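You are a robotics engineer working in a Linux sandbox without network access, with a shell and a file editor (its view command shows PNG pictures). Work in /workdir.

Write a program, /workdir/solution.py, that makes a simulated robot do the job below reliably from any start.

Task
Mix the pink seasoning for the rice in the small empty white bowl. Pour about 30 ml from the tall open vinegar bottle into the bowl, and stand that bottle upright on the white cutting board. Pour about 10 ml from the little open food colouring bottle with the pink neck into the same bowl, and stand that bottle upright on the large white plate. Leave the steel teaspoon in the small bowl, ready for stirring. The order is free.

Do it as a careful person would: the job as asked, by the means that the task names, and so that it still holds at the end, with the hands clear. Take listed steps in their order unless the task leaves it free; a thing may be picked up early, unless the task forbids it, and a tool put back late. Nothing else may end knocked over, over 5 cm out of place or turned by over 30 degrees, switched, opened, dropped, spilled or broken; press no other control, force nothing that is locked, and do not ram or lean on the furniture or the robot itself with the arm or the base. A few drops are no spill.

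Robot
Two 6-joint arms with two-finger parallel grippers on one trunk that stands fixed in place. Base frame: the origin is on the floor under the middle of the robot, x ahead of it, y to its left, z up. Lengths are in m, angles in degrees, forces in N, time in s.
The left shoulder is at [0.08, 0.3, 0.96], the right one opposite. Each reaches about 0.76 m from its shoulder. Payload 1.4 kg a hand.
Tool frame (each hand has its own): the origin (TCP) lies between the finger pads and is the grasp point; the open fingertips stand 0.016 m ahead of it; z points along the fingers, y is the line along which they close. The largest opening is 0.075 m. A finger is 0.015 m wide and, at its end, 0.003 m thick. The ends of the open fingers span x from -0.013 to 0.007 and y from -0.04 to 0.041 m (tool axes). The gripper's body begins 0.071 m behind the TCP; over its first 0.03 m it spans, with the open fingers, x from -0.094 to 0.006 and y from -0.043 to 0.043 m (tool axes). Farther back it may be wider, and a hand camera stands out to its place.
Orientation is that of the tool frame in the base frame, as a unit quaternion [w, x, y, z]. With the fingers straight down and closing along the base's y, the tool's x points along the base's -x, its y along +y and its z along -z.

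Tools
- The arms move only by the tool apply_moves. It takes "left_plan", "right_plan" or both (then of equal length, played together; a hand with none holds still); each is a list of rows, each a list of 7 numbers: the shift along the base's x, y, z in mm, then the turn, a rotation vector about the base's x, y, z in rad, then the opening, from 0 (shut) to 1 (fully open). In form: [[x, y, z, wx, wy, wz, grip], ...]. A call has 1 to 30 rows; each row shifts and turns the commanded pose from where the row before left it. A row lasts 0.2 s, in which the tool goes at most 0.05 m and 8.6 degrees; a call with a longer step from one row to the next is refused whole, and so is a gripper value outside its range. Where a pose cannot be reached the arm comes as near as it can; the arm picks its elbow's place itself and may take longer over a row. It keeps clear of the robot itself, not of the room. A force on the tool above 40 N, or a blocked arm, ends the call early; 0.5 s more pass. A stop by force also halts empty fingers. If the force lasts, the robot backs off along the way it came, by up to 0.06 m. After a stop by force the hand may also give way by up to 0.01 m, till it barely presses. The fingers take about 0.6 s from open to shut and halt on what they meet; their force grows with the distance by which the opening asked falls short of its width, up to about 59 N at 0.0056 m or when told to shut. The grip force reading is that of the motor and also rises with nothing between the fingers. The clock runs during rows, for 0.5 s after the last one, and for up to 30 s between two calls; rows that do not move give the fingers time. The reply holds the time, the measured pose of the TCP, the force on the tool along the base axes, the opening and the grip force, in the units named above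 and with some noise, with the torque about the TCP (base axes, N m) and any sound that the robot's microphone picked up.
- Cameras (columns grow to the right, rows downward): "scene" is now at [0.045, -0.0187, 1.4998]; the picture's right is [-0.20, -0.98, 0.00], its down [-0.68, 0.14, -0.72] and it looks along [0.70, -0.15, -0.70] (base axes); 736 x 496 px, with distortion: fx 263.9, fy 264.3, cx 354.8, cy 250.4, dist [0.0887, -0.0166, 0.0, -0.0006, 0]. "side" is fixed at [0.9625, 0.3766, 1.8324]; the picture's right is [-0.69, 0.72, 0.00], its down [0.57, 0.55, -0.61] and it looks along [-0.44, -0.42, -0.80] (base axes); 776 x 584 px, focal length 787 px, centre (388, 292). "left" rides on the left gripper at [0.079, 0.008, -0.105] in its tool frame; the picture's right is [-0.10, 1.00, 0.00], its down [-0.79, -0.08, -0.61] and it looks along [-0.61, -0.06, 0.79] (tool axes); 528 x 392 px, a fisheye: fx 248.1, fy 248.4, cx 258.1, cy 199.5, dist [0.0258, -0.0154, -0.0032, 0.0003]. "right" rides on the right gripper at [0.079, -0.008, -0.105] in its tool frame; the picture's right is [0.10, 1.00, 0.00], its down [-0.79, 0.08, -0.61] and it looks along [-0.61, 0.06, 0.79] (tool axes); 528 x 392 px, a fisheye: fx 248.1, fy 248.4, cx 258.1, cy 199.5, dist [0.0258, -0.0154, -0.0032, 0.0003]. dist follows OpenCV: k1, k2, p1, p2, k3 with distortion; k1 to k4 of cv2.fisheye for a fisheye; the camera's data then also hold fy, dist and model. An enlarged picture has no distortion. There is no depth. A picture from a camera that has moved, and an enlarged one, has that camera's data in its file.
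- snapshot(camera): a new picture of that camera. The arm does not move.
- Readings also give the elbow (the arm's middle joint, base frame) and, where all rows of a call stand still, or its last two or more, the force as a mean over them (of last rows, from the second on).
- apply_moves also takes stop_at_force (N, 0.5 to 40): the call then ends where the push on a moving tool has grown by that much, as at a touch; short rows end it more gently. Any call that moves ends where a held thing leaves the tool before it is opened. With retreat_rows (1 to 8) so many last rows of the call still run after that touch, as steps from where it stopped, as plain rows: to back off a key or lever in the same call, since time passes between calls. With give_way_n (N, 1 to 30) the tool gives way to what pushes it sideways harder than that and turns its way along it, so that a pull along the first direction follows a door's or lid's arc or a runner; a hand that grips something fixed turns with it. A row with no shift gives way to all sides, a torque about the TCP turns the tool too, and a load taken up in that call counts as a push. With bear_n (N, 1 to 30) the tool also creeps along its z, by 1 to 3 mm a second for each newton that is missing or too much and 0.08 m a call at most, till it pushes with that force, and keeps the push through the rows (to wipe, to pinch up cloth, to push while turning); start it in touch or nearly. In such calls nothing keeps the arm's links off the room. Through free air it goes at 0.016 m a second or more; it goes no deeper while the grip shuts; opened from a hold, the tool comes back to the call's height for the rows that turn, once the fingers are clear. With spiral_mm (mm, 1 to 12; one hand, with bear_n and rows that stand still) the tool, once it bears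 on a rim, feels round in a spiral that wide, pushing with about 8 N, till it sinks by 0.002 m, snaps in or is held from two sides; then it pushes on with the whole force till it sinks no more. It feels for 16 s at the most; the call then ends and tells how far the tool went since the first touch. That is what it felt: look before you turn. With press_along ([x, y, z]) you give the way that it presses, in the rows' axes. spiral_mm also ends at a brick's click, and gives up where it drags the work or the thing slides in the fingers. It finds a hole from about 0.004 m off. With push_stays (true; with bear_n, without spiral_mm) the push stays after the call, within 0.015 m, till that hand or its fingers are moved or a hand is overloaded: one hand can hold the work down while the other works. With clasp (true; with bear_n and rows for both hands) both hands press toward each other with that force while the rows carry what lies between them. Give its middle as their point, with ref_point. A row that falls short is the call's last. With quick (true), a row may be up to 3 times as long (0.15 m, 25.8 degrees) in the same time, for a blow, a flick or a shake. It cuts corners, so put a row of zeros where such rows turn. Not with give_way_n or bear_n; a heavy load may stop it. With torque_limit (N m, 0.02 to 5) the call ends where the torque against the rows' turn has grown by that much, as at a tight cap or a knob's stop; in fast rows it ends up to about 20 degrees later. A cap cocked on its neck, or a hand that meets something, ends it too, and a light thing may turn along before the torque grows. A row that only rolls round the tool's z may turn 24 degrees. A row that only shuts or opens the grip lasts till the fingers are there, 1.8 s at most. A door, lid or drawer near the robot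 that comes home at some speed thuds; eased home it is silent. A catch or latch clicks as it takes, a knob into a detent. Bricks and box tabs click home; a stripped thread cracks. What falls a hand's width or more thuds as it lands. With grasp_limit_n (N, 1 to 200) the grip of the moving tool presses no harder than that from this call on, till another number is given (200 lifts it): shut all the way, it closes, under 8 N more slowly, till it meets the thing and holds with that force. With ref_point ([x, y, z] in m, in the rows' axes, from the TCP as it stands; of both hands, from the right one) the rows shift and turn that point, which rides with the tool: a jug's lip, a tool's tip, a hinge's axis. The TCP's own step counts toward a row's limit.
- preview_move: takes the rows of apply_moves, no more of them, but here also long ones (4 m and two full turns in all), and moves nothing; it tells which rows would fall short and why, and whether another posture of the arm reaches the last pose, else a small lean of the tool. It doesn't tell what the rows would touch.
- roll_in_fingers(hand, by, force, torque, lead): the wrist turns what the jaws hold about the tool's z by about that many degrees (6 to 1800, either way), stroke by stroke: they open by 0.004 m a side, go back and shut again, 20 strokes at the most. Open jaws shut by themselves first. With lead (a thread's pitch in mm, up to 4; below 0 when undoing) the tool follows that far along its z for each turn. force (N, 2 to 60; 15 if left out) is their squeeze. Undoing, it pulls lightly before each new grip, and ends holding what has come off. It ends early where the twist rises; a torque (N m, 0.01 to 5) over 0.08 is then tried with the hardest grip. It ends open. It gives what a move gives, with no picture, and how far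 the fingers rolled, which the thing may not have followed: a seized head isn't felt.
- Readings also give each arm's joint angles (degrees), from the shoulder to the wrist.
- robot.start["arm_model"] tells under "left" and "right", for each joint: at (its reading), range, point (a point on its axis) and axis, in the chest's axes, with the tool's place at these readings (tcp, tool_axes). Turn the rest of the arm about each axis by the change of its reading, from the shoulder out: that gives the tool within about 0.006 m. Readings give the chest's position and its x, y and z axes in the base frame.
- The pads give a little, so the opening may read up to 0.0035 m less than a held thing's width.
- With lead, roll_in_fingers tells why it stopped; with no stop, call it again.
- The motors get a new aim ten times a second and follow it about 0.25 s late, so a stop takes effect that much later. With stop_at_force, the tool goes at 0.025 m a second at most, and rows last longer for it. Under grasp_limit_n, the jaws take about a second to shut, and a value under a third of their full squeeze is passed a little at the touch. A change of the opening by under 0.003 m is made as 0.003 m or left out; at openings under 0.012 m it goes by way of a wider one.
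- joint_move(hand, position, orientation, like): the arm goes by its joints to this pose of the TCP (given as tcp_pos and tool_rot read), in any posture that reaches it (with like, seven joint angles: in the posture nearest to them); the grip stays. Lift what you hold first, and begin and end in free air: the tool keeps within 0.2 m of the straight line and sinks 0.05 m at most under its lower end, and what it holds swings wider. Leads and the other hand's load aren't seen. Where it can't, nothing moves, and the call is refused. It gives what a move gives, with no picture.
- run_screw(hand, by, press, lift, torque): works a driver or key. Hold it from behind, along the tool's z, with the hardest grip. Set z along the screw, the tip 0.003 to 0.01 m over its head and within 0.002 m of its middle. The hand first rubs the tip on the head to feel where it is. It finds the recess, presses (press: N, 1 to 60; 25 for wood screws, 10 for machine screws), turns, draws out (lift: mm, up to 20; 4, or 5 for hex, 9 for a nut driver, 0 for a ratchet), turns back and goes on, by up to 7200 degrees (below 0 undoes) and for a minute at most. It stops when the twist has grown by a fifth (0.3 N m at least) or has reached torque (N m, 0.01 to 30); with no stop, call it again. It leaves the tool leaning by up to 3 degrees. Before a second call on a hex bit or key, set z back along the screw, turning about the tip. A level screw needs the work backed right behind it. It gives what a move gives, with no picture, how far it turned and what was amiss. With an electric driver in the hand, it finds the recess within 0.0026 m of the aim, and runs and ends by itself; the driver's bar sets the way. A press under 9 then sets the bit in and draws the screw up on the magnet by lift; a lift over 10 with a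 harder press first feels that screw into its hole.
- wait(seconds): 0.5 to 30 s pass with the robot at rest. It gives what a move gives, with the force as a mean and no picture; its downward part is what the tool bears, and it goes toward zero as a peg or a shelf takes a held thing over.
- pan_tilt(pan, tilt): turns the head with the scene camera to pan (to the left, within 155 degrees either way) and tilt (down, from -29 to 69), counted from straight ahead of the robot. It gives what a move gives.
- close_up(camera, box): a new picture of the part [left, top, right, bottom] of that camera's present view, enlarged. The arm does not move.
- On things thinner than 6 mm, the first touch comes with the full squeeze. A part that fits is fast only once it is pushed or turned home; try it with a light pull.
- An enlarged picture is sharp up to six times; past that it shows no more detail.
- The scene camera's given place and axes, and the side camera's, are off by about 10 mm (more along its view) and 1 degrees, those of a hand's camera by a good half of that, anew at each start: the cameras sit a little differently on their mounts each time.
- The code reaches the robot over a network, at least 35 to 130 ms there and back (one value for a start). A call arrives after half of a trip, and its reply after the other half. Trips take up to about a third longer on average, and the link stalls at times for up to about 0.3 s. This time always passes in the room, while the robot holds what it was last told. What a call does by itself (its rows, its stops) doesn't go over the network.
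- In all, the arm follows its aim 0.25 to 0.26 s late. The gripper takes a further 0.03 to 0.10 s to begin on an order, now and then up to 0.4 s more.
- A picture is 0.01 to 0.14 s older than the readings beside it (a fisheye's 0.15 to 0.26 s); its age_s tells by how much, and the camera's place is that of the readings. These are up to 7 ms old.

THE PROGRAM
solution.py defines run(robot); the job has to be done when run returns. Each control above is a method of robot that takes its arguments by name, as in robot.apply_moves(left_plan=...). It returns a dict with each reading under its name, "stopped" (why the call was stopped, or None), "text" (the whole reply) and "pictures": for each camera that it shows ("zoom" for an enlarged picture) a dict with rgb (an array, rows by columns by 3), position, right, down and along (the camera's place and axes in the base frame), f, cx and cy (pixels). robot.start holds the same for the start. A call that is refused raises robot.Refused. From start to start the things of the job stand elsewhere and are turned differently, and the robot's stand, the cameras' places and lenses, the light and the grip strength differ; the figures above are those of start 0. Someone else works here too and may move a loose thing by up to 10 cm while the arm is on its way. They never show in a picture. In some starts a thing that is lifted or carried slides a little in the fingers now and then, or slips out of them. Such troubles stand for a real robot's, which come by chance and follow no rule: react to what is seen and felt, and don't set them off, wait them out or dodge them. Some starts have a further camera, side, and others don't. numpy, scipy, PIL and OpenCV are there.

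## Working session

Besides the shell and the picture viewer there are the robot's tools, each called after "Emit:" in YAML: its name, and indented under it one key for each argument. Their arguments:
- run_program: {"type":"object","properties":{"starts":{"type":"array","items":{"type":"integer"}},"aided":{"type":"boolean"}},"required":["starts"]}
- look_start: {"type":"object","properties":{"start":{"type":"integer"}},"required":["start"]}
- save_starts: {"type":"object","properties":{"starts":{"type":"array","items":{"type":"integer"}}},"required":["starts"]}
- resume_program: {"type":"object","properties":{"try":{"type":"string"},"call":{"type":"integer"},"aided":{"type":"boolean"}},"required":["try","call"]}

Start 0 reads:
time: 0.0
left_tcp_pos: [0.3025, 0.3001, 0.8868]
left_tool_rot: [-0.006, 0.005, 1.0, 0.004]
left_force: [0.5, 0.0, -1.2]
left_moment: [-0.01, 0.03, 0.04]
left_width: 0.0751
left_gripper_force: 0.1
left_joint angles: [0.3, 7.8, 0.0, 118.0, 54.9, 90.4, -0.3]
left_elbow: [0.116, 0.3001, 1.2219]
right_tcp_pos: [0.3078, -0.2997, 0.8844]
right_tool_rot: [0.005, 0.0, 1.0, 0.004]
right_force: [-0.2, -0.3, 0.3]
right_moment: [0.0, -0.01, 0.02]
right_width: 0.0751
right_gripper_force: 0.1
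right_joint angles: [-0.2, 7.9, 0.0, 118.3, 53.2, 89.5, -0.2]
right_elbow: [0.1161, -0.3, 1.2218]
chest position: [-0.0001, -0.0, 0.9601]
chest axes: [[1.0, 0.0, 0.0], [0.0, 1.0, 0.0], [0.0, 0.0, 1.0]]
head pan, tilt: [-11.7, 44.1]
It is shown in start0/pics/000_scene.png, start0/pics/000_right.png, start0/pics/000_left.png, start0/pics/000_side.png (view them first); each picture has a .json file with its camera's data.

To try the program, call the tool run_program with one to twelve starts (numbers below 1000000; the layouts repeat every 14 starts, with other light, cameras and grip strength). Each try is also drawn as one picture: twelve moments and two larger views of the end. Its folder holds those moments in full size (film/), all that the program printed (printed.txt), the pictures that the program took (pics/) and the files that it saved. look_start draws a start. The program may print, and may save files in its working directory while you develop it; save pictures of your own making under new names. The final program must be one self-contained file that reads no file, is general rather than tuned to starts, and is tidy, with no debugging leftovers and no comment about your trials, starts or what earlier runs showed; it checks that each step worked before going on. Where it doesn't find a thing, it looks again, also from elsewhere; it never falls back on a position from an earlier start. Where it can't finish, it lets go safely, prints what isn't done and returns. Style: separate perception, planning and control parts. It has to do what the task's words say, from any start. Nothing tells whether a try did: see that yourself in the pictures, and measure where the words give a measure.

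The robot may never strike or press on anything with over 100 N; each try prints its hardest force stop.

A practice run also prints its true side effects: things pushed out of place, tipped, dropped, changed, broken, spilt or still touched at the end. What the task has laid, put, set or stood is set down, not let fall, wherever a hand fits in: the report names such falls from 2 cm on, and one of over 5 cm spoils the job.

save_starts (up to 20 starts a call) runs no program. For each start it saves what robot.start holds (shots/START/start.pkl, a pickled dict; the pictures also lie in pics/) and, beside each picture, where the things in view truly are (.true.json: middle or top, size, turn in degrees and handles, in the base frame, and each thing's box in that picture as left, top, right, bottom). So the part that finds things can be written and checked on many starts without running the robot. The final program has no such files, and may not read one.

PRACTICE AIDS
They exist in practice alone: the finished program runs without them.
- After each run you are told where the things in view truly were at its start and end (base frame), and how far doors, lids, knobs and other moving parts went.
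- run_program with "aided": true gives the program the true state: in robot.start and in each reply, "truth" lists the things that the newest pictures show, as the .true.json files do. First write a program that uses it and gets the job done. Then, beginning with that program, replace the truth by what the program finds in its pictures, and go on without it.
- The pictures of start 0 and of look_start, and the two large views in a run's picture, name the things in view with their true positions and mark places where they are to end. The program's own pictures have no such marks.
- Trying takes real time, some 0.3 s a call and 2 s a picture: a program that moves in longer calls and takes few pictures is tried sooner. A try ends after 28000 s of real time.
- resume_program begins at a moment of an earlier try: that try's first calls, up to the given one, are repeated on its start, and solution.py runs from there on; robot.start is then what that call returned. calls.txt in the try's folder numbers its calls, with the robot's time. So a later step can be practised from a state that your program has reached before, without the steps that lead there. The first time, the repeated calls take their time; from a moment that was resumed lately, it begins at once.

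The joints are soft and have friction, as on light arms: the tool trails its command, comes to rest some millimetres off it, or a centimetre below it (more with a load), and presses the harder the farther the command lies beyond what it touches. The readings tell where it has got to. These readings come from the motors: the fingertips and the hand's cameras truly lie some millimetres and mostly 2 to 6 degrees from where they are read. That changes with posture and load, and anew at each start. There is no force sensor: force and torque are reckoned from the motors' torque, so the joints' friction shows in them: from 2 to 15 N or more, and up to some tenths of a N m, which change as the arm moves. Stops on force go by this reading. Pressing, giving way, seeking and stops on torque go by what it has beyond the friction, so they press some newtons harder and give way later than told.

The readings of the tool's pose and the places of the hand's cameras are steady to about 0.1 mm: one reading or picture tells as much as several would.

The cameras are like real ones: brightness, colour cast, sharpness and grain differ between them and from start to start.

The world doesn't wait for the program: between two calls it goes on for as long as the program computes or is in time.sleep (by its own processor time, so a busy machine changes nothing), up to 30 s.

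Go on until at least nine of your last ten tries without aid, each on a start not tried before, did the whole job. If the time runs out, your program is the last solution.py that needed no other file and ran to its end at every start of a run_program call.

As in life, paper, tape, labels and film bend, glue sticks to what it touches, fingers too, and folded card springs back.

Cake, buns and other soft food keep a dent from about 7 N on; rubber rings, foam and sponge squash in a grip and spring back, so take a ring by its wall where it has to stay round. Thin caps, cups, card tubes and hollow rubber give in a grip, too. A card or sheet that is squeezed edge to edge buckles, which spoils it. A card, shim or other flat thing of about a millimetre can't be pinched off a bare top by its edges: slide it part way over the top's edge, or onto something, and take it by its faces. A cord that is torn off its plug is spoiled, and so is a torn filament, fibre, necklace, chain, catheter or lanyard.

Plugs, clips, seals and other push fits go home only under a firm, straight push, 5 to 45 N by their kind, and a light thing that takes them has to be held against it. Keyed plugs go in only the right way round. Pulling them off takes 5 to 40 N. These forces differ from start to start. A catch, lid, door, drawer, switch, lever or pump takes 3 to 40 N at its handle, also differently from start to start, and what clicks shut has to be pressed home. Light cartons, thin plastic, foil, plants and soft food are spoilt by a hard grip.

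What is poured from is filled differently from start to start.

```bash
cd /workdir; ls -laR . | head -50; cat start0/pics/*.json; nproc; free -g; python3 -c "import cv2, scipy, numpy, sys; print(cv2.__version__, scipy.__version__, numpy.__version__, sys.version)"; pip list 2>/dev/null
```

```text
.:
total 16
drwxr-xr-x  4 agent agent 4096 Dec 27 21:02 .
drwxr-xr-x 22 root  root  4096 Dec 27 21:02 ..
drwxr-xr-x  2 agent agent 4096 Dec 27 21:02 pics
drwxr-xr-x  3 agent agent 4096 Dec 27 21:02 start0

./pics:
total 8
drwxr-xr-x 2 agent agent 4096 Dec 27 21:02 .
drwxr-xr-x 4 agent agent 4096 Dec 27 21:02 ..

./start0:
total 12
drwxr-xr-x 3 agent agent 4096 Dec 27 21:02 .
drwxr-xr-x 4 agent agent 4096 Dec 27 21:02 ..
drwxr-xr-x 2 agent agent 4096 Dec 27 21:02 pics

./start0/pics:
total 1600
drwxr-xr-x 2 agent agent   4096 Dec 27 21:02 .
drwxr-xr-x 3 agent agent   4096 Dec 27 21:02 ..
-rw-r--r-- 1 agent agent    275 Jan  1  1970 000_left.json
-rw-r--r-- 1 agent agent 280323 Jan  1  1970 000_left.png
-rw-r--r-- 1 agent agent    274 Jan  1  1970 000_right.json
-rw-r--r-- 1 agent agent 250171 Jan  1  1970 000_right.png
-rw-r--r-- 1 agent agent    275 Jan  1  1970 000_scene.json
-rw-r--r-- 1 agent agent 467307 Jan  1  1970 000_scene.png
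-rw-r--r-- 1 agent agent    197 Jan  1  1970 000_side.json
-rw-r--r-- 1 agent agent 603575 Jan  1  1970 000_side.png
{"position": [0.2259, 0.309, 0.9928], "right": [0.1059, 0.9944, 0.0055], "down": [0.7947, -0.0879, 0.6007], "along": [0.5977, -0.0592, -0.7995], "f": 248.1, "cx": 258.1, "cy": 199.5, "fy": 248.4, "dist": [0.0258, -0.0154, -0.0032, 0.0003], "model": "fisheye", "age_s": 0.194}{"position": [0.228, -0.3092, 0.9896], "right": [-0.0997, 0.995, 0.0076], "down": [0.7812, 0.0735, 0.6199], "along": [0.6162, 0.0678, -0.7846], "f": 248.1, "cx": 258.1, "cy": 199.5, "fy": 248.4, "dist": [0.0258, -0.0154, -0.0032, 0.0003], "model": "fisheye", "age_s": 0.227}{"position": [0.045, -0.0187, 1.4998], "right": [-0.2021, -0.9794, 0.0], "down": [-0.6815, 0.1407, -0.7182], "along": [0.7034, -0.1452, -0.6959], "f": 263.9, "cx": 354.8, "cy": 250.4, "fy": 264.3, "dist": [0.0887, -0.0166, 0.0, -0.0006, 0], "model": "radial", "age_s": 0.047}{"position": [0.9625, 0.3766, 1.8324], "right": [-0.6946, 0.7194, 0.0], "down": [0.5727, 0.553, -0.6052], "along": [-0.4353, -0.4204, -0.7961], "f": 786.6, "cx": 388.0, "cy": 292.0, "age_s": 0.032}2
               total        used        free      shared  buff/cache   available
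Mem:               3           0           3           0           0           3
Swap:              0           0           0
4.12.0 1.16.1 2.3.5 3.13.15 (main, Aug  5 2026, 12:25:43) [GCC 15.3.0]
```

View /workdir/start0/pics/000_scene.png

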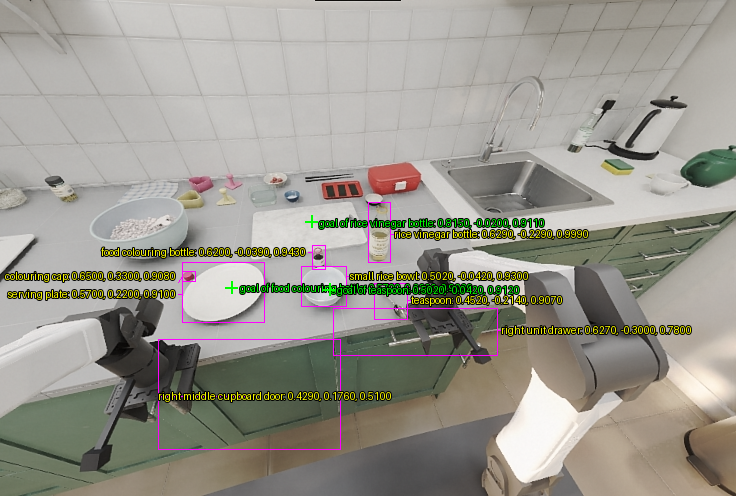

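View /workdir/start0/pics/000_side.png

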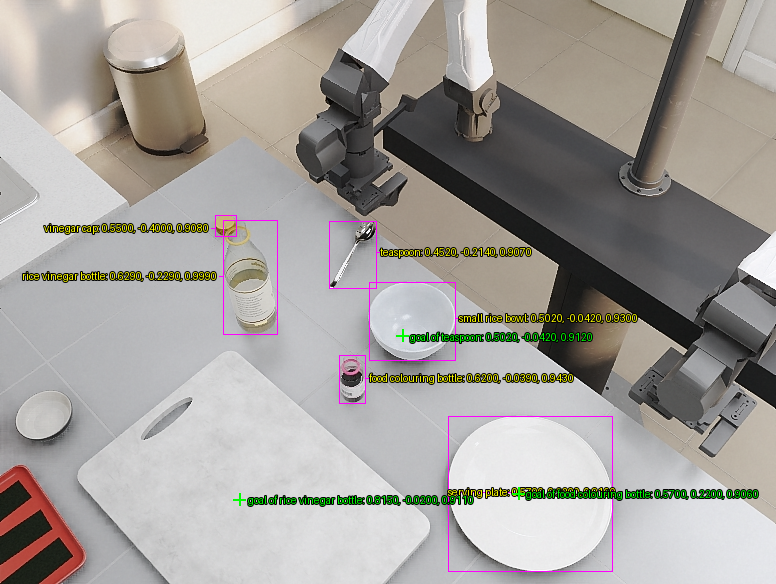

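View /workdir/start0/pics/000_left.png

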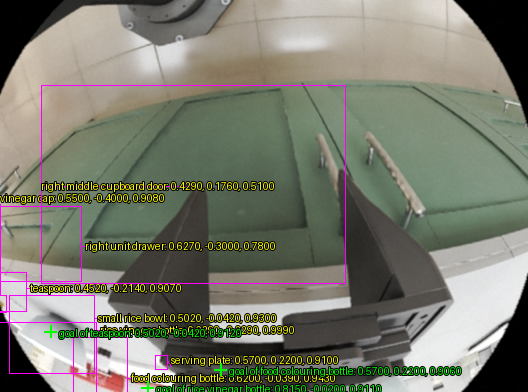

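View /workdir/start0/pics/000_right.png

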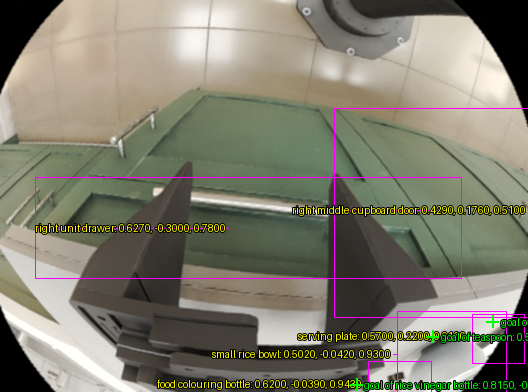

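Emit:
save_starts:
  starts: [0,1,2,3,4,5,6,7,8,9,10,11,12,13,14,15,16,17,18,19]

```text
shots/0: start.pkl, pics/000_scene.true.json, pics/000_right.true.json, pics/000_left.true.json, pics/000_side.true.json
shots/1: start.pkl, pics/000_scene.true.json, pics/000_right.true.json, pics/000_left.true.json, pics/000_side.true.json
shots/2: start.pkl, pics/000_scene.true.json, pics/000_right.true.json, pics/000_left.true.json, pics/000_side.true.json
shots/3: start.pkl, pics/000_scene.true.json, pics/000_right.true.json, pics/000_left.true.json, pics/000_side.true.json
shots/4: start.pkl, pics/000_scene.true.json, pics/000_right.true.json, pics/000_left.true.json, pics/000_side.true.json
shots/5: start.pkl, pics/000_scene.true.json, pics/000_right.true.json, pics/000_left.true.json, pics/000_side.true.json
shots/6: start.pkl, pics/000_scene.true.json, pics/000_right.true.json, pics/000_left.true.json, pics/000_side.true.json
shots/7: start.pkl, pics/000_scene.true.json, pics/000_right.true.json, pics/000_left.true.json, pics/000_side.true.json
shots/8: start.pkl, pics/000_scene.true.json, pics/000_right.true.json, pics/000_left.true.json, pics/000_side.true.json
shots/9: start.pkl, pics/000_scene.true.json, pics/000_right.true.json, pics/000_left.true.json, pics/000_side.true.json
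shots/10: start.pkl, pics/000_scene.true.json, pics/000_right.true.json, pics/000_left.true.json, pics/000_side.true.json
shots/11: start.pkl, pics/000_scene.true.json, pics/000_right.true.json, pics/000_left.true.json, pics/000_side.true.json
shots/12: start.pkl, pics/000_scene.true.json, pics/000_right.true.json, pics/000_left.true.json, pics/000_side.true.json
shots/13: start.pkl, pics/000_scene.true.json, pics/000_right.true.json, pics/000_left.true.json, pics/000_side.true.json
shots/14: start.pkl, pics/000_scene.true.json, pics/000_right.true.json, pics/000_left.true.json, pics/000_side.true.json
shots/15: start.pkl, pics/000_scene.true.json, pics/000_right.true.json, pics/000_left.true.json, pics/000_side.true.json
shots/16: start.pkl, pics/000_scene.true.json, pics/000_right.true.json, pics/000_left.true.json, pics/000_side.true.json
shots/17: start.pkl, pics/000_scene.true.json, pics/000_right.true.json, pics/000_left.true.json, pics/000_side.true.json
shots/18: start.pkl, pics/000_scene.true.json, pics/000_right.true.json, pics/000_left.true.json, pics/000_side.true.json
shots/19: start.pkl, pics/000_scene.true.json, pics/000_right.true.json, pics/000_left.true.json, pics/000_side.true.json
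```

```bash
cd /workdir; ls -R shots/0 shots/1; cat shots/0/pics/000_scene.true.json; echo; cat shots/0/pics/000_side.true.json; python3 -c "
import pickle, numpy as np
d=pickle.load(open('shots/0/start.pkl','rb'))
for k,v in d.items():
    if k=='pictures':
        for c,p in v.items():
            print(c,{a:(b.shape if hasattr(b,'shape') and b.size>10 else b) for a,b in p.items()})
    else: print(k,':',v)
"
```

```text
shots/0:
pics
start.pkl

shots/0/pics:
000_left.json
000_left.png
000_left.true.json
000_right.json
000_right.png
000_right.true.json
000_scene.json
000_scene.png
000_scene.true.json
000_side.json
000_side.png
000_side.true.json

shots/1:
pics
start.pkl

shots/1/pics:
000_left.json
000_left.png
000_left.true.json
000_right.json
000_right.png
000_right.true.json
000_scene.json
000_scene.png
000_scene.true.json
000_side.json
000_side.png
000_side.true.json
{"time_s": 0.0, "things": [{"name": "rice vinegar bottle", "centre": [0.629, -0.229, 0.999], "size": [0.058, 0.058, 0.198], "yaw": -92.0, "tilt": 0, "foot_top_z": [0.9, 1.098], "box": [368, 202, 390, 262]}, {"name": "small rice bowl", "centre": [0.502, -0.042, 0.93], "size": [0.118, 0.115, 0.061], "yaw": 126.0, "tilt": 0, "foot_top_z": [0.9, 0.961], "box": [301, 266, 346, 306]}, {"name": "board", "top": [0.815, -0.02, 0.911], "size": [0.35, 0.234], "yaw": -88.0}, {"name": "food colouring bottle", "centre": [0.62, -0.039, 0.943], "size": [0.032, 0.032, 0.086], "yaw": -17.0, "tilt": 0, "foot_top_z": [0.9, 0.986], "box": [312, 245, 325, 269]}, {"name": "serving plate", "top": [0.57, 0.22, 0.906], "size": [0.117, 0.117], "yaw": -90.0}, {"name": "teaspoon", "centre": [0.452, -0.214, 0.907], "size": [0.14, 0.029, 0.014], "yaw": -162.0, "tilt": 0, "foot_top_z": [0.9, 0.914], "handles": [[0.47, -0.208, 0.907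]], "box": [374, 283, 407, 319]}, {"name": "vinegar cap", "centre": [0.55, -0.4, 0.908], "size": [0.032, 0.032, 0.016], "yaw": -90.0, "tilt": 0, "foot_top_z": [0.9, 0.916]}, {"name": "serving plate", "centre": [0.57, 0.22, 0.91], "size": [0.2, 0.197, 0.02], "yaw": -90.0, "tilt": 0, "foot_top_z": [0.9, 0.92], "box": [182, 262, 264, 322]}, {"name": "right unit drawer", "centre": [0.627, -0.3, 0.78], "handles": [[0.382, -0.3, 0.797]], "moves": "slides", "axis": [-1.0, 0.0, 0.0], "now": 0.0, "shut_open": [0.0, 0.475], "box": [333, 308, 497, 355]}, {"name": "colouring cap", "centre": [0.65, 0.33, 0.908], "size": [0.024, 0.024, 0.016], "yaw": -90.0, "tilt": 0, "foot_top_z": [0.9, 0.916], "box": [182, 271, 195, 281]}, {"name": "right middle cupboard door", "centre": [0.429, 0.176, 0.51], "handles": [[0.382, 0.364, 0.747]], "moves": "turns", "axis": [0.0, 0.0, 1.0], "pivot": [0.42, -0.048, 0.509], "now": 0.0, "shut_open": [0.0, 108.0], "box": [158, 339, 340, 449]}]}
{"time_s": 0.0, "things": [{"name": "rice vinegar bottle", "centre": [0.629, -0.229, 0.999], "size": [0.058, 0.058, 0.198], "yaw": -92.0, "tilt": 0, "foot_top_z": [0.9, 1.098], "box": [223, 220, 277, 334]}, {"name": "small rice bowl", "centre": [0.502, -0.042, 0.93], "size": [0.118, 0.115, 0.061], "yaw": 126.0, "tilt": 0, "foot_top_z": [0.9, 0.961], "box": [369, 282, 455, 360]}, {"name": "board", "top": [0.815, -0.02, 0.911], "size": [0.35, 0.234], "yaw": -88.0}, {"name": "food colouring bottle", "centre": [0.62, -0.039, 0.943], "size": [0.032, 0.032, 0.086], "yaw": -17.0, "tilt": 0, "foot_top_z": [0.9, 0.986], "box": [339, 355, 365, 403]}, {"name": "serving plate", "top": [0.57, 0.22, 0.906], "size": [0.117, 0.117], "yaw": -90.0}, {"name": "teaspoon", "centre": [0.452, -0.214, 0.907], "size": [0.14, 0.029, 0.014], "yaw":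 -162.0, "tilt": 0, "foot_top_z": [0.9, 0.914], "handles": [[0.47, -0.208, 0.907]], "box": [329, 221, 376, 288]}, {"name": "vinegar cap", "centre": [0.55, -0.4, 0.908], "size": [0.032, 0.032, 0.016], "yaw": -90.0, "tilt": 0, "foot_top_z": [0.9, 0.916], "box": [215, 215, 236, 236]}, {"name": "serving plate", "centre": [0.57, 0.22, 0.91], "size": [0.2, 0.197, 0.02], "yaw": -90.0, "tilt": 0, "foot_top_z": [0.9, 0.92], "box": [448, 416, 612, 571]}, {"name": "right unit drawer", "centre": [0.627, -0.3, 0.78], "handles": [[0.382, -0.3, 0.797]], "moves": "slides", "axis": [-1.0, 0.0, 0.0], "now": 0.0, "shut_open": [0.0, 0.475]}, {"name": "colouring cap", "centre": [0.65, 0.33, 0.908], "size": [0.024, 0.024, 0.016], "yaw": -90.0, "tilt": 0, "foot_top_z": [0.9, 0.916]}, {"name": "right middle cupboard door", "centre": [0.429, 0.176, 0.51], "handles": [[0.382, 0.364, 0.747]], "moves": "turns", "axis": [0.0, 0.0, 1.0], "pivot": [0.42, -0.048, 0.509], "now": 0.0, "shut_open": [0.0, 108.0]}]}stopped : None
text : time: 0.0
left_tcp_pos: [0.3025, 0.3001, 0.8868]
left_tool_rot: [-0.006, 0.005, 1.0, 0.004]
left_force: [0.5, 0.0, -1.2]
left_moment: [-0.01, 0.03, 0.04]
left_width: 0.0751
left_gripper_force: 0.1
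left_joint angles: [0.3, 7.8, 0.0, 118.0, 54.9, 90.4, -0.3]
left_elbow: [0.116, 0.3001, 1.2219]
right_tcp_pos: [0.3078, -0.2997, 0.8844]
right_tool_rot: [0.005, 0.0, 1.0, 0.004]
right_force: [-0.2, -0.3, 0.3]
right_moment: [0.0, -0.01, 0.02]
right_width: 0.0751
right_gripper_force: 0.1
right_joint angles: [-0.2, 7.9, 0.0, 118.3, 53.2, 89.5, -0.2]
right_elbow: [0.1161, -0.3, 1.2218]
chest position: [-0.0001, -0.0, 0.9601]
chest axes: [[1.0, 0.0, 0.0], [0.0, 1.0, 0.0], [0.0, 0.0, 1.0]]
head pan, tilt: [-11.7, 44.1]
time : 0.0
left_tcp_pos : [0.3025, 0.3001, 0.8868]
left_tool_rot : [-0.006, 0.005, 1.0, 0.004]
left_force : [0.5, 0.0, -1.2]
left_moment : [-0.01, 0.03, 0.04]
left_width : 0.0751
left_gripper_force : 0.1
left_joint angles : [0.3, 7.8, 0.0, 118.0, 54.9, 90.4, -0.3]
left_elbow : [0.116, 0.3001, 1.2219]
right_tcp_pos : [0.3078, -0.2997, 0.8844]
right_tool_rot : [0.005, 0.0, 1.0, 0.004]
right_force : [-0.2, -0.3, 0.3]
right_moment : [0.0, -0.01, 0.02]
right_width : 0.0751
right_gripper_force : 0.1
right_joint angles : [-0.2, 7.9, 0.0, 118.3, 53.2, 89.5, -0.2]
right_elbow : [0.1161, -0.3, 1.2218]
chest position : [-0.0001, -0.0, 0.9601]
chest axes : [[1.0, 0.0, 0.0], [0.0, 1.0, 0.0], [0.0, 0.0, 1.0]]
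head pan, tilt : [-11.7, 44.1]
scene {'position': array([ 0.045 , -0.0187,  1.4998]), 'right': array([-0.2021, -0.9794,  0.    ]), 'down': array([-0.6815,  0.1407, -0.7182]), 'along': array([ 0.7034, -0.1452, -0.6959]), 'f': 263.9, 'cx': 354.8, 'cy': 250.4, 'fy': 264.3, 'dist': array([ 0.0887, -0.0166,  0.    , -0.0006,  0.    ]), 'model': 'radial', 'age_s': 0.047, 'rgb': (496, 736, 3)}
right {'position': array([ 0.228 , -0.3092,  0.9896]), 'right': array([-0.0997,  0.995 ,  0.0076]), 'down': array([0.7812, 0.0735, 0.6199]), 'along': array([ 0.6162,  0.0678, -0.7846]), 'f': 248.1, 'cx': 258.1, 'cy': 199.5, 'fy': 248.4, 'dist': array([ 0.0258, -0.0154, -0.0032,  0.0003]), 'model': 'fisheye', 'age_s': 0.227, 'rgb': (392, 528, 3)}
left {'position': array([0.2259, 0.309 , 0.9928]), 'right': array([0.1059, 0.9944, 0.0055]), 'down': array([ 0.7947, -0.0879,  0.6007]), 'along': array([ 0.5977, -0.0592, -0.7995]), 'f': 248.1, 'cx': 258.1, 'cy': 199.5, 'fy': 248.4, 'dist': array([ 0.0258, -0.0154, -0.0032,  0.0003]), 'model': 'fisheye', 'age_s': 0.194, 'rgb': (392, 528, 3)}
side {'position': array([0.9625, 0.3766, 1.8324]), 'right': array([-0.6946,  0.7194,  0.    ]), 'down': array([ 0.5727,  0.553 , -0.6052]), 'along': array([-0.4353, -0.4204, -0.7961]), 'f': 786.6, 'cx': 388.0, 'cy': 292.0, 'age_s': 0.032, 'rgb': (584, 776, 3)}
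arm_model : {'left': {'at': [0.3, 7.82, 0.0, 117.99, 54.93, 90.39, -0.27], 'range': [[-148.0, 173.0], [-88.0, 118.0], [0.0, 0.0], [2.0, 175.0], [-88.0, 88.0], [2.0, 178.0], [-118.0, 118.0]], 'point': [[0.06, 0.3, -0.0409], [0.08, 0.2999, 0.0], [0.08, 0.2999, 0.0], [0.1159, 0.2997, 0.2615], [0.3497, 0.2984, 0.1668], [0.3883, 0.2983, 0.0923], [0.3483, 0.2987, 0.0575]], 'axis': [[0.0, 0.0, -1.0], [0.0053, 1.0, 0.0], [0.0, 0.0, 0.0], [0.0053, 1.0, 0.0], [0.0053, 1.0, 0.0], [0.9999, -0.0053, -0.013], [0.013, -0.0068, 0.9999]], 'slides': [False, False, False, False, False, False, False], 'tcp': [0.3026, 0.3, -0.0729], 'tool_axes': [[-0.9999, 0.01, 0.013], [0.0101, 0.9999, 0.0067], [-0.013, 0.0068, -0.9999]]}, 'right': {'at': [-0.22, 7.88, 0.0, 118.3, 53.24, 89.54, -0.24], 'range': [[-148.0, 173.0], [-88.0, 118.0], [0.0, 0.0], [2.0, 175.0], [-88.0, 88.0], [2.0, 178.0], [-118.0, 118.0]], 'point': [[0.06, -0.3, -0.0409], [0.08, -0.3001, 0.0], [0.08, -0.3001, 0.0], [0.1162, -0.3002, 0.2615], [0.3494, -0.3011, 0.1653], [0.3896, -0.3013, 0.0917], [0.3505, -0.3008, 0.056]], 'axis': [[0.0, 0.0, 1.0], [0.0039, 1.0, 0.0], [0.0, 0.0, 0.0], [0.0039, 1.0, 0.0], [0.0039, 1.0, 0.0], [-0.9999, 0.0039, -0.0101], [0.0101, 0.008, -0.9999]], 'slides': [False, False, False, False, False, False, False], 'tcp': [0.3078, -0.2998, -0.0754], 'tool_axes': [[-1.0, -0.0004, -0.0101], [-0.0004, 1.0, 0.008], [0.0101, 0.008, -0.9999]]}}
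```

```bash
cd /workdir; mkdir -p dev view; cat > dev/summ.py <<'E'
import pickle, json, numpy as np, sys, os, glob
from PIL import Image
for s in sorted(int(x) for x in os.listdir('shots')):
    d=pickle.load(open(f'shots/{s}/start.pkl','rb'))
    th={}
    for f in glob.glob(f'shots/{s}/pics/*.true.json'):
        for t in json.load(open(f))['things']:
            th[t['name']+('_top' if 'top' in t else '')]=t
    print(s, list(d['pictures']), d['head pan, tilt'], d['chest position'], d['left_tcp_pos'], d['right_tcp_pos'], np.round(d['pictures']['scene']['position'],3), d['pictures']['scene']['f'], d['pictures']['scene']['rgb'].shape)
    for k,t in th.items():
        if 'moves' in t: continue
        print('    ',k,t.get('centre',t.get('top')),t['size'],t['yaw'])
E
python3 dev/summ.py
```

```text
0 ['scene', 'right', 'left', 'side'] [-11.7, 44.1] [-0.0001, -0.0, 0.9601] [0.3025, 0.3001, 0.8868] [0.3078, -0.2997, 0.8844] [ 0.045 -0.019  1.5  ] 263.9 (496, 736, 3)
     rice vinegar bottle [0.629, -0.229, 0.999] [0.058, 0.058, 0.198] -92.0
     small rice bowl [0.502, -0.042, 0.93] [0.118, 0.115, 0.061] 126.0
     board_top [0.815, -0.02, 0.911] [0.35, 0.234] -88.0
     food colouring bottle [0.62, -0.039, 0.943] [0.032, 0.032, 0.086] -17.0
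     serving plate_top [0.57, 0.22, 0.906] [0.117, 0.117] -90.0
     teaspoon [0.452, -0.214, 0.907] [0.14, 0.029, 0.014] -162.0
     vinegar cap [0.55, -0.4, 0.908] [0.032, 0.032, 0.016] -90.0
     serving plate [0.57, 0.22, 0.91] [0.2, 0.197, 0.02] -90.0
     colouring cap [0.65, 0.33, 0.908] [0.024, 0.024, 0.016] -90.0
1 ['scene', 'right', 'left', 'side'] [-12.2, 41.8] [0.0001, 0.0001, 0.9601] [0.2901, 0.377, 0.8881] [0.2992, -0.2462, 0.8841] [ 0.047 -0.02   1.504] 294.6 (496, 736, 3)
     rice vinegar bottle [0.526, -0.28, 0.999] [0.058, 0.058, 0.198] 117.0
     small rice bowl [0.552, -0.116, 0.93] [0.118, 0.115, 0.061] 173.0
     board_top [0.765, -0.07, 0.911] [0.35, 0.234] -88.0
     food colouring bottle [0.42, 0.016, 0.943] [0.032, 0.032, 0.086] 169.0
     serving plate_top [0.435, 0.205, 0.906] [0.117, 0.117] 89.0
     teaspoon [0.379, -0.257, 0.907] [0.14, 0.029, 0.014] 92.0
     serving plate [0.435, 0.205, 0.91] [0.2, 0.197, 0.02] 89.0
     vinegar cap [0.5, -0.45, 0.908] [0.032, 0.032, 0.016] -90.0
     colouring cap [0.6, 0.28, 0.908] [0.024, 0.024, 0.016] -90.0
2 ['scene', 'right', 'left', 'side'] [9.0, 51.7] [0.0001, 0.0001, 0.9599] [0.2991, 0.2439, 0.8848] [0.3, -0.2457, 0.8844] [0.038 0.013 1.488] 358.3 (496, 736, 3)
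     rice vinegar bottle [0.568, -0.224, 0.999] [0.058, 0.058, 0.198] -75.0
     small rice bowl [0.529, -0.008, 0.93] [0.118, 0.115, 0.061] -125.0
     board_top [0.765, 0.03, 0.911] [0.35, 0.234] -88.0
     food colouring bottle [0.482, 0.126, 0.943] [0.032, 0.032, 0.086] 71.0
     serving plate_top [0.52, 0.27, 0.906] [0.117, 0.117] -90.0
     teaspoon [0.372, 0.066, 0.907] [0.14, 0.029, 0.014] -75.0
     serving plate [0.52, 0.27, 0.91] [0.2, 0.197, 0.02] -90.0
     vinegar cap [0.5, -0.35, 0.908] [0.032, 0.032, 0.016] -90.0
     colouring cap [0.6, 0.38, 0.908] [0.024, 0.024, 0.016] -90.0
3 ['scene', 'right', 'left', 'side'] [4.7, 46.1] [0.0001, 0.0, 0.96] [0.2937, 0.3759, 0.8842] [0.3005, -0.2451, 0.8842] [0.045 0.007 1.497] 286.1 (496, 736, 3)
     rice vinegar bottle [0.547, -0.33, 0.999] [0.058, 0.058, 0.198] -12.0
     small rice bowl [0.524, -0.128, 0.93] [0.118, 0.115, 0.061] 158.0
     board_top [0.765, -0.02, 0.911] [0.35, 0.234] -88.0
     food colouring bottle [0.546, 0.04, 0.943] [0.032, 0.032, 0.086] -7.0
     serving plate_top [0.445, 0.232, 0.906] [0.117, 0.117] 112.0
     teaspoon [0.418, -0.164, 0.907] [0.14, 0.029, 0.014] -89.0
     serving plate [0.445, 0.232, 0.91] [0.2, 0.197, 0.02] 112.0
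     vinegar cap [0.5, -0.4, 0.908] [0.032, 0.032, 0.016] -90.0
     colouring cap [0.6, 0.33, 0.908] [0.024, 0.024, 0.016] -90.0
4 ['scene', 'right', 'left', 'side'] [1.9, 49.9] [-0.0, 0.0002, 0.96] [0.3048, 0.2997, 0.8846] [0.3024, -0.3001, 0.8842] [0.041 0.003 1.491] 328.2 (496, 736, 3)
     rice vinegar bottle [0.692, -0.32, 0.999] [0.058, 0.058, 0.198] 90.0
     small rice bowl [0.57, -0.035, 0.93] [0.118, 0.115, 0.061] 4.0
     board_top [0.815, -0.02, 0.911] [0.35, 0.234] -88.0
     food colouring bottle [0.425, 0.054, 0.943] [0.032, 0.032, 0.086] 75.0
     serving plate_top [0.487, 0.273, 0.906] [0.117, 0.117] -20.0
     teaspoon [0.507, -0.195, 0.907] [0.14, 0.029, 0.014] -1.0
     serving plate [0.487, 0.273, 0.91] [0.2, 0.197, 0.02] -20.0
     vinegar cap [0.55, -0.4, 0.908] [0.032, 0.032, 0.016] -90.0
     colouring cap [0.65, 0.33, 0.908] [0.024, 0.024, 0.016] -90.0
5 ['scene', 'right', 'left', 'side'] [-4.0, 44.1] [-0.0, 0.0002, 0.96] [0.2995, 0.2441, 0.8842] [0.2924, -0.3776, 0.8845] [ 0.047 -0.006  1.5  ] 336.7 (496, 736, 3)
     rice vinegar bottle [0.44, -0.271, 0.999] [0.058, 0.058, 0.198] 11.0
     small rice bowl [0.537, -0.008, 0.93] [0.118, 0.115, 0.061] -87.0
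     board_top [0.765, 0.03, 0.911] [0.35, 0.234] -88.0
     food colouring bottle [0.579, 0.129, 0.943] [0.032, 0.032, 0.086] 61.0
     serving plate_top [0.52, 0.27, 0.906] [0.117, 0.117] -90.0
     teaspoon [0.393, -0.082, 0.907] [0.14, 0.029, 0.014] -143.0
     vinegar cap [0.5, -0.35, 0.908] [0.032, 0.032, 0.016] -90.0
     serving plate [0.52, 0.27, 0.91] [0.2, 0.197, 0.02] -90.0
     colouring cap [0.6, 0.38, 0.908] [0.024, 0.024, 0.016] -90.0
6 ['scene', 'right', 'left', 'side'] [11.4, 54.4] [0.0001, -0.0001, 0.9601] [0.2385, 0.4616, 1.0342] [0.299, -0.2421, 0.8843] [0.034 0.016 1.484] 350.6 (496, 736, 3)
     rice vinegar bottle [0.582, -0.207, 0.999] [0.058, 0.058, 0.198] -82.0
     small rice bowl [0.521, -0.063, 0.93] [0.118, 0.115, 0.061] 21.0
     board_top [0.765, 0.03, 0.911] [0.35, 0.234] -88.0
     food colouring bottle [0.563, 0.077, 0.943] [0.032, 0.032, 0.086] -152.0
     serving plate_top [0.428, 0.366, 0.906] [0.117, 0.117] 75.0
     teaspoon [0.385, 0.074, 0.907] [0.14, 0.029, 0.014] 97.0
     vinegar cap [0.5, -0.35, 0.908] [0.032, 0.032, 0.016] -90.0
     serving plate [0.428, 0.366, 0.91] [0.2, 0.197, 0.02] 75.0
     colouring cap [0.6, 0.38, 0.908] [0.024, 0.024, 0.016] -90.0
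7 ['scene', 'right', 'left', 'side'] [6.6, 56.2] [0.0001, -0.0, 0.96] [0.3022, 0.2983, 0.8894] [0.3071, -0.3002, 0.8848] [0.033 0.009 1.482] 294.2 (496, 736, 3)
     rice vinegar bottle [0.687, -0.268, 0.999] [0.058, 0.058, 0.198] 53.0
     small rice bowl [0.563, -0.138, 0.93] [0.118, 0.115, 0.061] 70.0
     board_top [0.815, -0.02, 0.911] [0.35, 0.234] -88.0
     food colouring bottle [0.648, 0.002, 0.943] [0.032, 0.032, 0.086] -78.0
     serving plate_top [0.488, 0.258, 0.906] [0.117, 0.117] 174.0
     teaspoon [0.414, -0.032, 0.907] [0.14, 0.029, 0.014] -98.0
     serving plate [0.488, 0.258, 0.91] [0.2, 0.197, 0.02] 174.0
     vinegar cap [0.55, -0.4, 0.908] [0.032, 0.032, 0.016] -90.0
     colouring cap [0.65, 0.33, 0.908] [0.024, 0.024, 0.016] -90.0
8 ['scene', 'right', 'left', 'side'] [9.8, 55.2] [0.0002, -0.0001, 0.9601] [0.2988, 0.2462, 0.8844] [0.2935, -0.3762, 0.8842] [0.033 0.014 1.483] 284.6 (496, 736, 3)
     rice vinegar bottle [0.44, -0.178, 0.999] [0.058, 0.058, 0.198] -157.0
     small rice bowl [0.524, -0.049, 0.93] [0.118, 0.115, 0.061] 66.0
     board_top [0.765, 0.03, 0.911] [0.35, 0.234] -88.0
     food colouring bottle [0.584, 0.116, 0.943] [0.032, 0.032, 0.086] 26.0
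     serving plate_top [0.468, 0.379, 0.906] [0.117, 0.117] -95.0
     teaspoon [0.41, -0.05, 0.907] [0.14, 0.029, 0.014] -90.0
     vinegar cap [0.5, -0.35, 0.908] [0.032, 0.032, 0.016] -90.0
     serving plate [0.468, 0.379, 0.91] [0.2, 0.197, 0.02] -95.0
     colouring cap [0.6, 0.38, 0.908] [0.024, 0.024, 0.016] -90.0
9 ['scene', 'right', 'left', 'side'] [10.1, 52.0] [-0.0001, 0.0, 0.96] [0.2993, 0.2462, 0.8845] [0.3, -0.2443, 0.8844] [0.037 0.015 1.488] 356.2 (496, 736, 3)
     rice vinegar bottle [0.558, -0.1, 0.999] [0.058, 0.058, 0.198] 16.0
     small rice bowl [0.519, 0.055, 0.93] [0.118, 0.115, 0.061] 121.0
     board_top [0.765, 0.03, 0.911] [0.35, 0.234] -88.0
     food colouring bottle [0.391, 0.064, 0.943] [0.032, 0.032, 0.086] -163.0
     serving plate_top [0.52, 0.27, 0.906] [0.117, 0.117] -90.0
     teaspoon [0.418, -0.108, 0.907] [0.14, 0.029, 0.014] 81.0
     serving plate [0.52, 0.27, 0.91] [0.2, 0.197, 0.02] -90.0
     vinegar cap [0.5, -0.35, 0.908] [0.032, 0.032, 0.016] -90.0
     colouring cap [0.6, 0.38, 0.908] [0.024, 0.024, 0.016] -90.0
10 ['scene', 'right', 'left', 'side'] [-9.3, 52.4] [-0.0001, -0.0, 0.96] [0.3039, 0.3002, 0.8903] [0.3068, -0.3021, 0.8846] [ 0.037 -0.014  1.487] 271.1 (496, 736, 3)
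     rice vinegar bottle [0.528, -0.256, 0.999] [0.058, 0.058, 0.198] -111.0
     small rice bowl [0.6, -0.107, 0.93] [0.118, 0.115, 0.061] 179.0
     board_top [0.815, -0.02, 0.911] [0.35, 0.234] -88.0
     food colouring bottle [0.512, 0.001, 0.943] [0.032, 0.032, 0.086] 116.0
     serving plate_top [0.464, 0.208, 0.906] [0.117, 0.117] -1.0
     teaspoon [0.441, -0.05, 0.907] [0.14, 0.029, 0.014] 101.0
     serving plate [0.464, 0.208, 0.91] [0.2, 0.197, 0.02] -1.0
     vinegar cap [0.55, -0.4, 0.908] [0.032, 0.032, 0.016] -90.0
     colouring cap [0.65, 0.33, 0.908] [0.024, 0.024, 0.016] -90.0
11 ['scene', 'right', 'left', 'side'] [-2.8, 44.8] [-0.0, -0.0001, 0.9601] [0.3027, 0.3002, 0.891] [0.3066, -0.2384, 0.889] [ 0.046 -0.004  1.499] 358.6 (496, 736, 3)
     rice vinegar bottle [0.574, -0.292, 0.999] [0.058, 0.058, 0.198] 67.0
     small rice bowl [0.528, 0.059, 0.93] [0.118, 0.115, 0.061] 39.0
     board_top [0.765, 0.08, 0.911] [0.35, 0.234] -88.0
     food colouring bottle [0.383, 0.19, 0.943] [0.032, 0.032, 0.086] -17.0
     serving plate_top [0.52, 0.32, 0.906] [0.117, 0.117] -90.0
     teaspoon [0.39, 0.041, 0.907] [0.14, 0.029, 0.014] 111.0
     vinegar cap [0.5, -0.3, 0.908] [0.032, 0.032, 0.016] -90.0
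     serving plate [0.52, 0.32, 0.91] [0.2, 0.197, 0.02] -90.0
     colouring cap [0.6, 0.43, 0.908] [0.024, 0.024, 0.016] -90.0
12 ['scene', 'right', 'left', 'side'] [11.5, 53.9] [-0.0, -0.0002, 0.9603] [0.3055, 0.2999, 0.8852] [0.3062, -0.2979, 0.8845] [0.034 0.016 1.485] 288.1 (496, 736, 3)
     rice vinegar bottle [0.55, -0.15, 0.999] [0.058, 0.058, 0.198] 102.0
     small rice bowl [0.595, -0.03, 0.93] [0.118, 0.115, 0.061] 105.0
     board_top [0.815, -0.02, 0.911] [0.35, 0.234] -88.0
     food colouring bottle [0.473, 0.054, 0.943] [0.032, 0.032, 0.086] 7.0
     serving plate_top [0.487, 0.229, 0.906] [0.117, 0.117] -104.0
     teaspoon [0.409, -0.114, 0.907] [0.14, 0.029, 0.014] 89.0
     serving plate [0.487, 0.229, 0.91] [0.2, 0.197, 0.02] -104.0
     vinegar cap [0.55, -0.4, 0.908] [0.032, 0.032, 0.016] -90.0
     colouring cap [0.65, 0.33, 0.908] [0.024, 0.024, 0.016] -90.0
13 ['scene', 'right', 'left', 'side'] [-11.6, 53.2] [0.0, -0.0002, 0.96] [0.3013, 0.2437, 0.885] [0.2918, -0.3778, 0.8842] [ 0.035 -0.017  1.486] 335.4 (496, 736, 3)
     rice vinegar bottle [0.384, -0.239, 0.999] [0.058, 0.058, 0.198] 55.0
     small rice bowl [0.527, -0.084, 0.93] [0.118, 0.115, 0.061] -21.0
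     board_top [0.765, 0.03, 0.911] [0.35, 0.234] -88.0
     food colouring bottle [0.574, 0.077, 0.943] [0.032, 0.032, 0.086] 134.0
     serving plate_top [0.52, 0.27, 0.906] [0.117, 0.117] -90.0
     teaspoon [0.392, -0.083, 0.907] [0.14, 0.029, 0.014] 90.0
     vinegar cap [0.5, -0.35, 0.908] [0.032, 0.032, 0.016] -90.0
     serving plate [0.52, 0.27, 0.91] [0.2, 0.197, 0.02] -90.0
     colouring cap [0.6, 0.38, 0.908] [0.024, 0.024, 0.016] -90.0
14 ['scene', 'right', 'left', 'side'] [4.0, 51.5] [0.0001, 0.0001, 0.96] [0.3021, 0.3, 0.8872] [0.308, -0.2997, 0.8846] [0.039 0.006 1.488] 315.8 (496, 736, 3)
     rice vinegar bottle [0.629, -0.229, 0.999] [0.058, 0.058, 0.198] -92.0
     small rice bowl [0.502, -0.042, 0.93] [0.118, 0.115, 0.061] 126.0
     board_top [0.815, -0.02, 0.911] [0.35, 0.234] -88.0
     food colouring bottle [0.62, -0.039, 0.943] [0.032, 0.032, 0.086] -17.0
     serving plate_top [0.57, 0.22, 0.906] [0.117, 0.117] -90.0
     teaspoon [0.452, -0.214, 0.907] [0.14, 0.029, 0.014] -162.0
     vinegar cap [0.55, -0.4, 0.908] [0.032, 0.032, 0.016] -90.0
     serving plate [0.57, 0.22, 0.91] [0.2, 0.197, 0.02] -90.0
     colouring cap [0.65, 0.33, 0.908] [0.024, 0.024, 0.016] -90.0
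15 ['scene', 'right', 'left', 'side'] [1.0, 52.9] [-0.0001, -0.0001, 0.9601] [0.2888, 0.3764, 0.8876] [0.2994, -0.2463, 0.8843] [3.700e-02 1.000e-03 1.486e+00] 374.7 (496, 736, 3)
     rice vinegar bottle [0.526, -0.28, 0.999] [0.058, 0.058, 0.198] 117.0
     small rice bowl [0.552, -0.116, 0.93] [0.118, 0.115, 0.061] 173.0
     board_top [0.765, -0.07, 0.911] [0.35, 0.234] -88.0
     food colouring bottle [0.42, 0.016, 0.943] [0.032, 0.032, 0.086] 169.0
     serving plate_top [0.435, 0.205, 0.906] [0.117, 0.117] 89.0
     teaspoon [0.379, -0.257, 0.907] [0.14, 0.029, 0.014] 92.0
     serving plate [0.435, 0.205, 0.91] [0.2, 0.197, 0.02] 89.0
     vinegar cap [0.5, -0.45, 0.908] [0.032, 0.032, 0.016] -90.0
     colouring cap [0.6, 0.28, 0.908] [0.024, 0.024, 0.016] -90.0
16 ['scene', 'right', 'left', 'side'] [-6.2, 47.1] [0.0002, -0.0001, 0.9599] [0.2989, 0.2457, 0.8843] [0.2991, -0.2441, 0.8845] [ 0.043 -0.01   1.495] 352.4 (496, 736, 3)
     rice vinegar bottle [0.568, -0.224, 0.999] [0.058, 0.058, 0.198] -75.0
     small rice bowl [0.529, -0.008, 0.93] [0.118, 0.115, 0.061] -125.0
     board_top [0.765, 0.03, 0.911] [0.35, 0.234] -88.0
     food colouring bottle [0.482, 0.126, 0.943] [0.032, 0.032, 0.086] 71.0
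     serving plate_top [0.52, 0.27, 0.906] [0.117, 0.117] -90.0
     teaspoon [0.372, 0.066, 0.907] [0.14, 0.029, 0.014] -75.0
     serving plate [0.52, 0.27, 0.91] [0.2, 0.197, 0.02] -90.0
     vinegar cap [0.5, -0.35, 0.908] [0.032, 0.032, 0.016] -90.0
     colouring cap [0.6, 0.38, 0.908] [0.024, 0.024, 0.016] -90.0
17 ['scene', 'right', 'left', 'side'] [-6.0, 48.7] [0.0, -0.0, 0.9599] [0.2935, 0.3761, 0.8852] [0.3004, -0.2439, 0.8846] [ 0.042 -0.009  1.493] 373.5 (496, 736, 3)
     rice vinegar bottle [0.547, -0.33, 0.999] [0.058, 0.058, 0.198] -12.0
     small rice bowl [0.524, -0.128, 0.93] [0.118, 0.115, 0.061] 158.0
     board_top [0.765, -0.02, 0.911] [0.35, 0.234] -88.0
     food colouring bottle [0.546, 0.04, 0.943] [0.032, 0.032, 0.086] -7.0
     serving plate_top [0.445, 0.232, 0.906] [0.117, 0.117] 112.0
     teaspoon [0.418, -0.164, 0.907] [0.14, 0.029, 0.014] -89.0
     serving plate [0.445, 0.232, 0.91] [0.2, 0.197, 0.02] 112.0
     vinegar cap [0.5, -0.4, 0.908] [0.032, 0.032, 0.016] -90.0
     colouring cap [0.6, 0.33, 0.908] [0.024, 0.024, 0.016] -90.0
18 ['scene', 'right', 'left', 'side'] [2.9, 56.3] [-0.0001, 0.0001, 0.96] [0.3045, 0.3011, 0.8844] [0.3045, -0.3006, 0.8842] [0.033 0.004 1.482] 273.9 (496, 736, 3)
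     rice vinegar bottle [0.692, -0.32, 0.999] [0.058, 0.058, 0.198] 90.0
     small rice bowl [0.57, -0.035, 0.93] [0.118, 0.115, 0.061] 4.0
     board_top [0.815, -0.02, 0.911] [0.35, 0.234] -88.0
     food colouring bottle [0.425, 0.054, 0.943] [0.032, 0.032, 0.086] 75.0
     serving plate_top [0.487, 0.273, 0.906] [0.117, 0.117] -20.0
     teaspoon [0.507, -0.195, 0.907] [0.14, 0.029, 0.014] -1.0
     serving plate [0.487, 0.273, 0.91] [0.2, 0.197, 0.02] -20.0
     vinegar cap [0.55, -0.4, 0.908] [0.032, 0.032, 0.016] -90.0
     colouring cap [0.65, 0.33, 0.908] [0.024, 0.024, 0.016] -90.0
19 ['scene', 'right', 'left', 'side'] [-10.3, 46.7] [-0.0001, 0.0001, 0.96] [0.2996, 0.2458, 0.8843] [0.2921, -0.378, 0.8843] [ 0.043 -0.016  1.496] 312.4 (496, 736, 3)
     rice vinegar bottle [0.44, -0.271, 0.999] [0.058, 0.058, 0.198] 11.0
     small rice bowl [0.537, -0.008, 0.93] [0.118, 0.115, 0.061] -87.0
     board_top [0.765, 0.03, 0.911] [0.35, 0.234] -88.0
     food colouring bottle [0.579, 0.129, 0.943] [0.032, 0.032, 0.086] 61.0
     serving plate_top [0.52, 0.27, 0.906] [0.117, 0.117] -90.0
     teaspoon [0.393, -0.082, 0.907] [0.14, 0.029, 0.014] -143.0
     vinegar cap [0.5, -0.35, 0.908] [0.032, 0.032, 0.016] -90.0
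     serving plate [0.52, 0.27, 0.91] [0.2, 0.197, 0.02] -90.0
     colouring cap [0.6, 0.38, 0.908] [0.024, 0.024, 0.016] -90.0
```

```bash
cd /workdir; cat > dev/mont.py <<'E'
import sys
from PIL import Image, ImageDraw
def mont(files, out, cols=2, scale=1.0, labels=None):
    ims=[Image.open(f).convert('RGB') if isinstance(f,str) else Image.fromarray(f) for f in files]
    if scale!=1: ims=[i.resize((int(i.width*scale),int(i.height*scale)),Image.LANCZOS) for i in ims]
    w=max(i.width for i in ims); h=max(i.height for i in ims)
    rows=(len(ims)+cols-1)//cols
    M=Image.new('RGB',(w*cols,h*rows))
    for k,i in enumerate(ims):
        M.paste(i,((k%cols)*w,(k//cols)*h))
        t=labels[k] if labels else (files[k][-28:] if isinstance(files[k],str) else str(k))
        ImageDraw.Draw(M).text(((k%cols)*w+3,(k//cols)*h+3),t,fill=(255,0,0))
    M.save(out)
if __name__=='__main__':
    mont(sys.argv[4:],sys.argv[1],int(sys.argv[2]),float(sys.argv[3]))
E
python3 dev/mont.py view/a.png 2 1 shots/{1,2,3,4,5,6}/pics/000_scene.png; python3 dev/mont.py view/b.png 2 1 shots/{1,2,3,6}/pics/000_side.png
```

```text
(no output)
```

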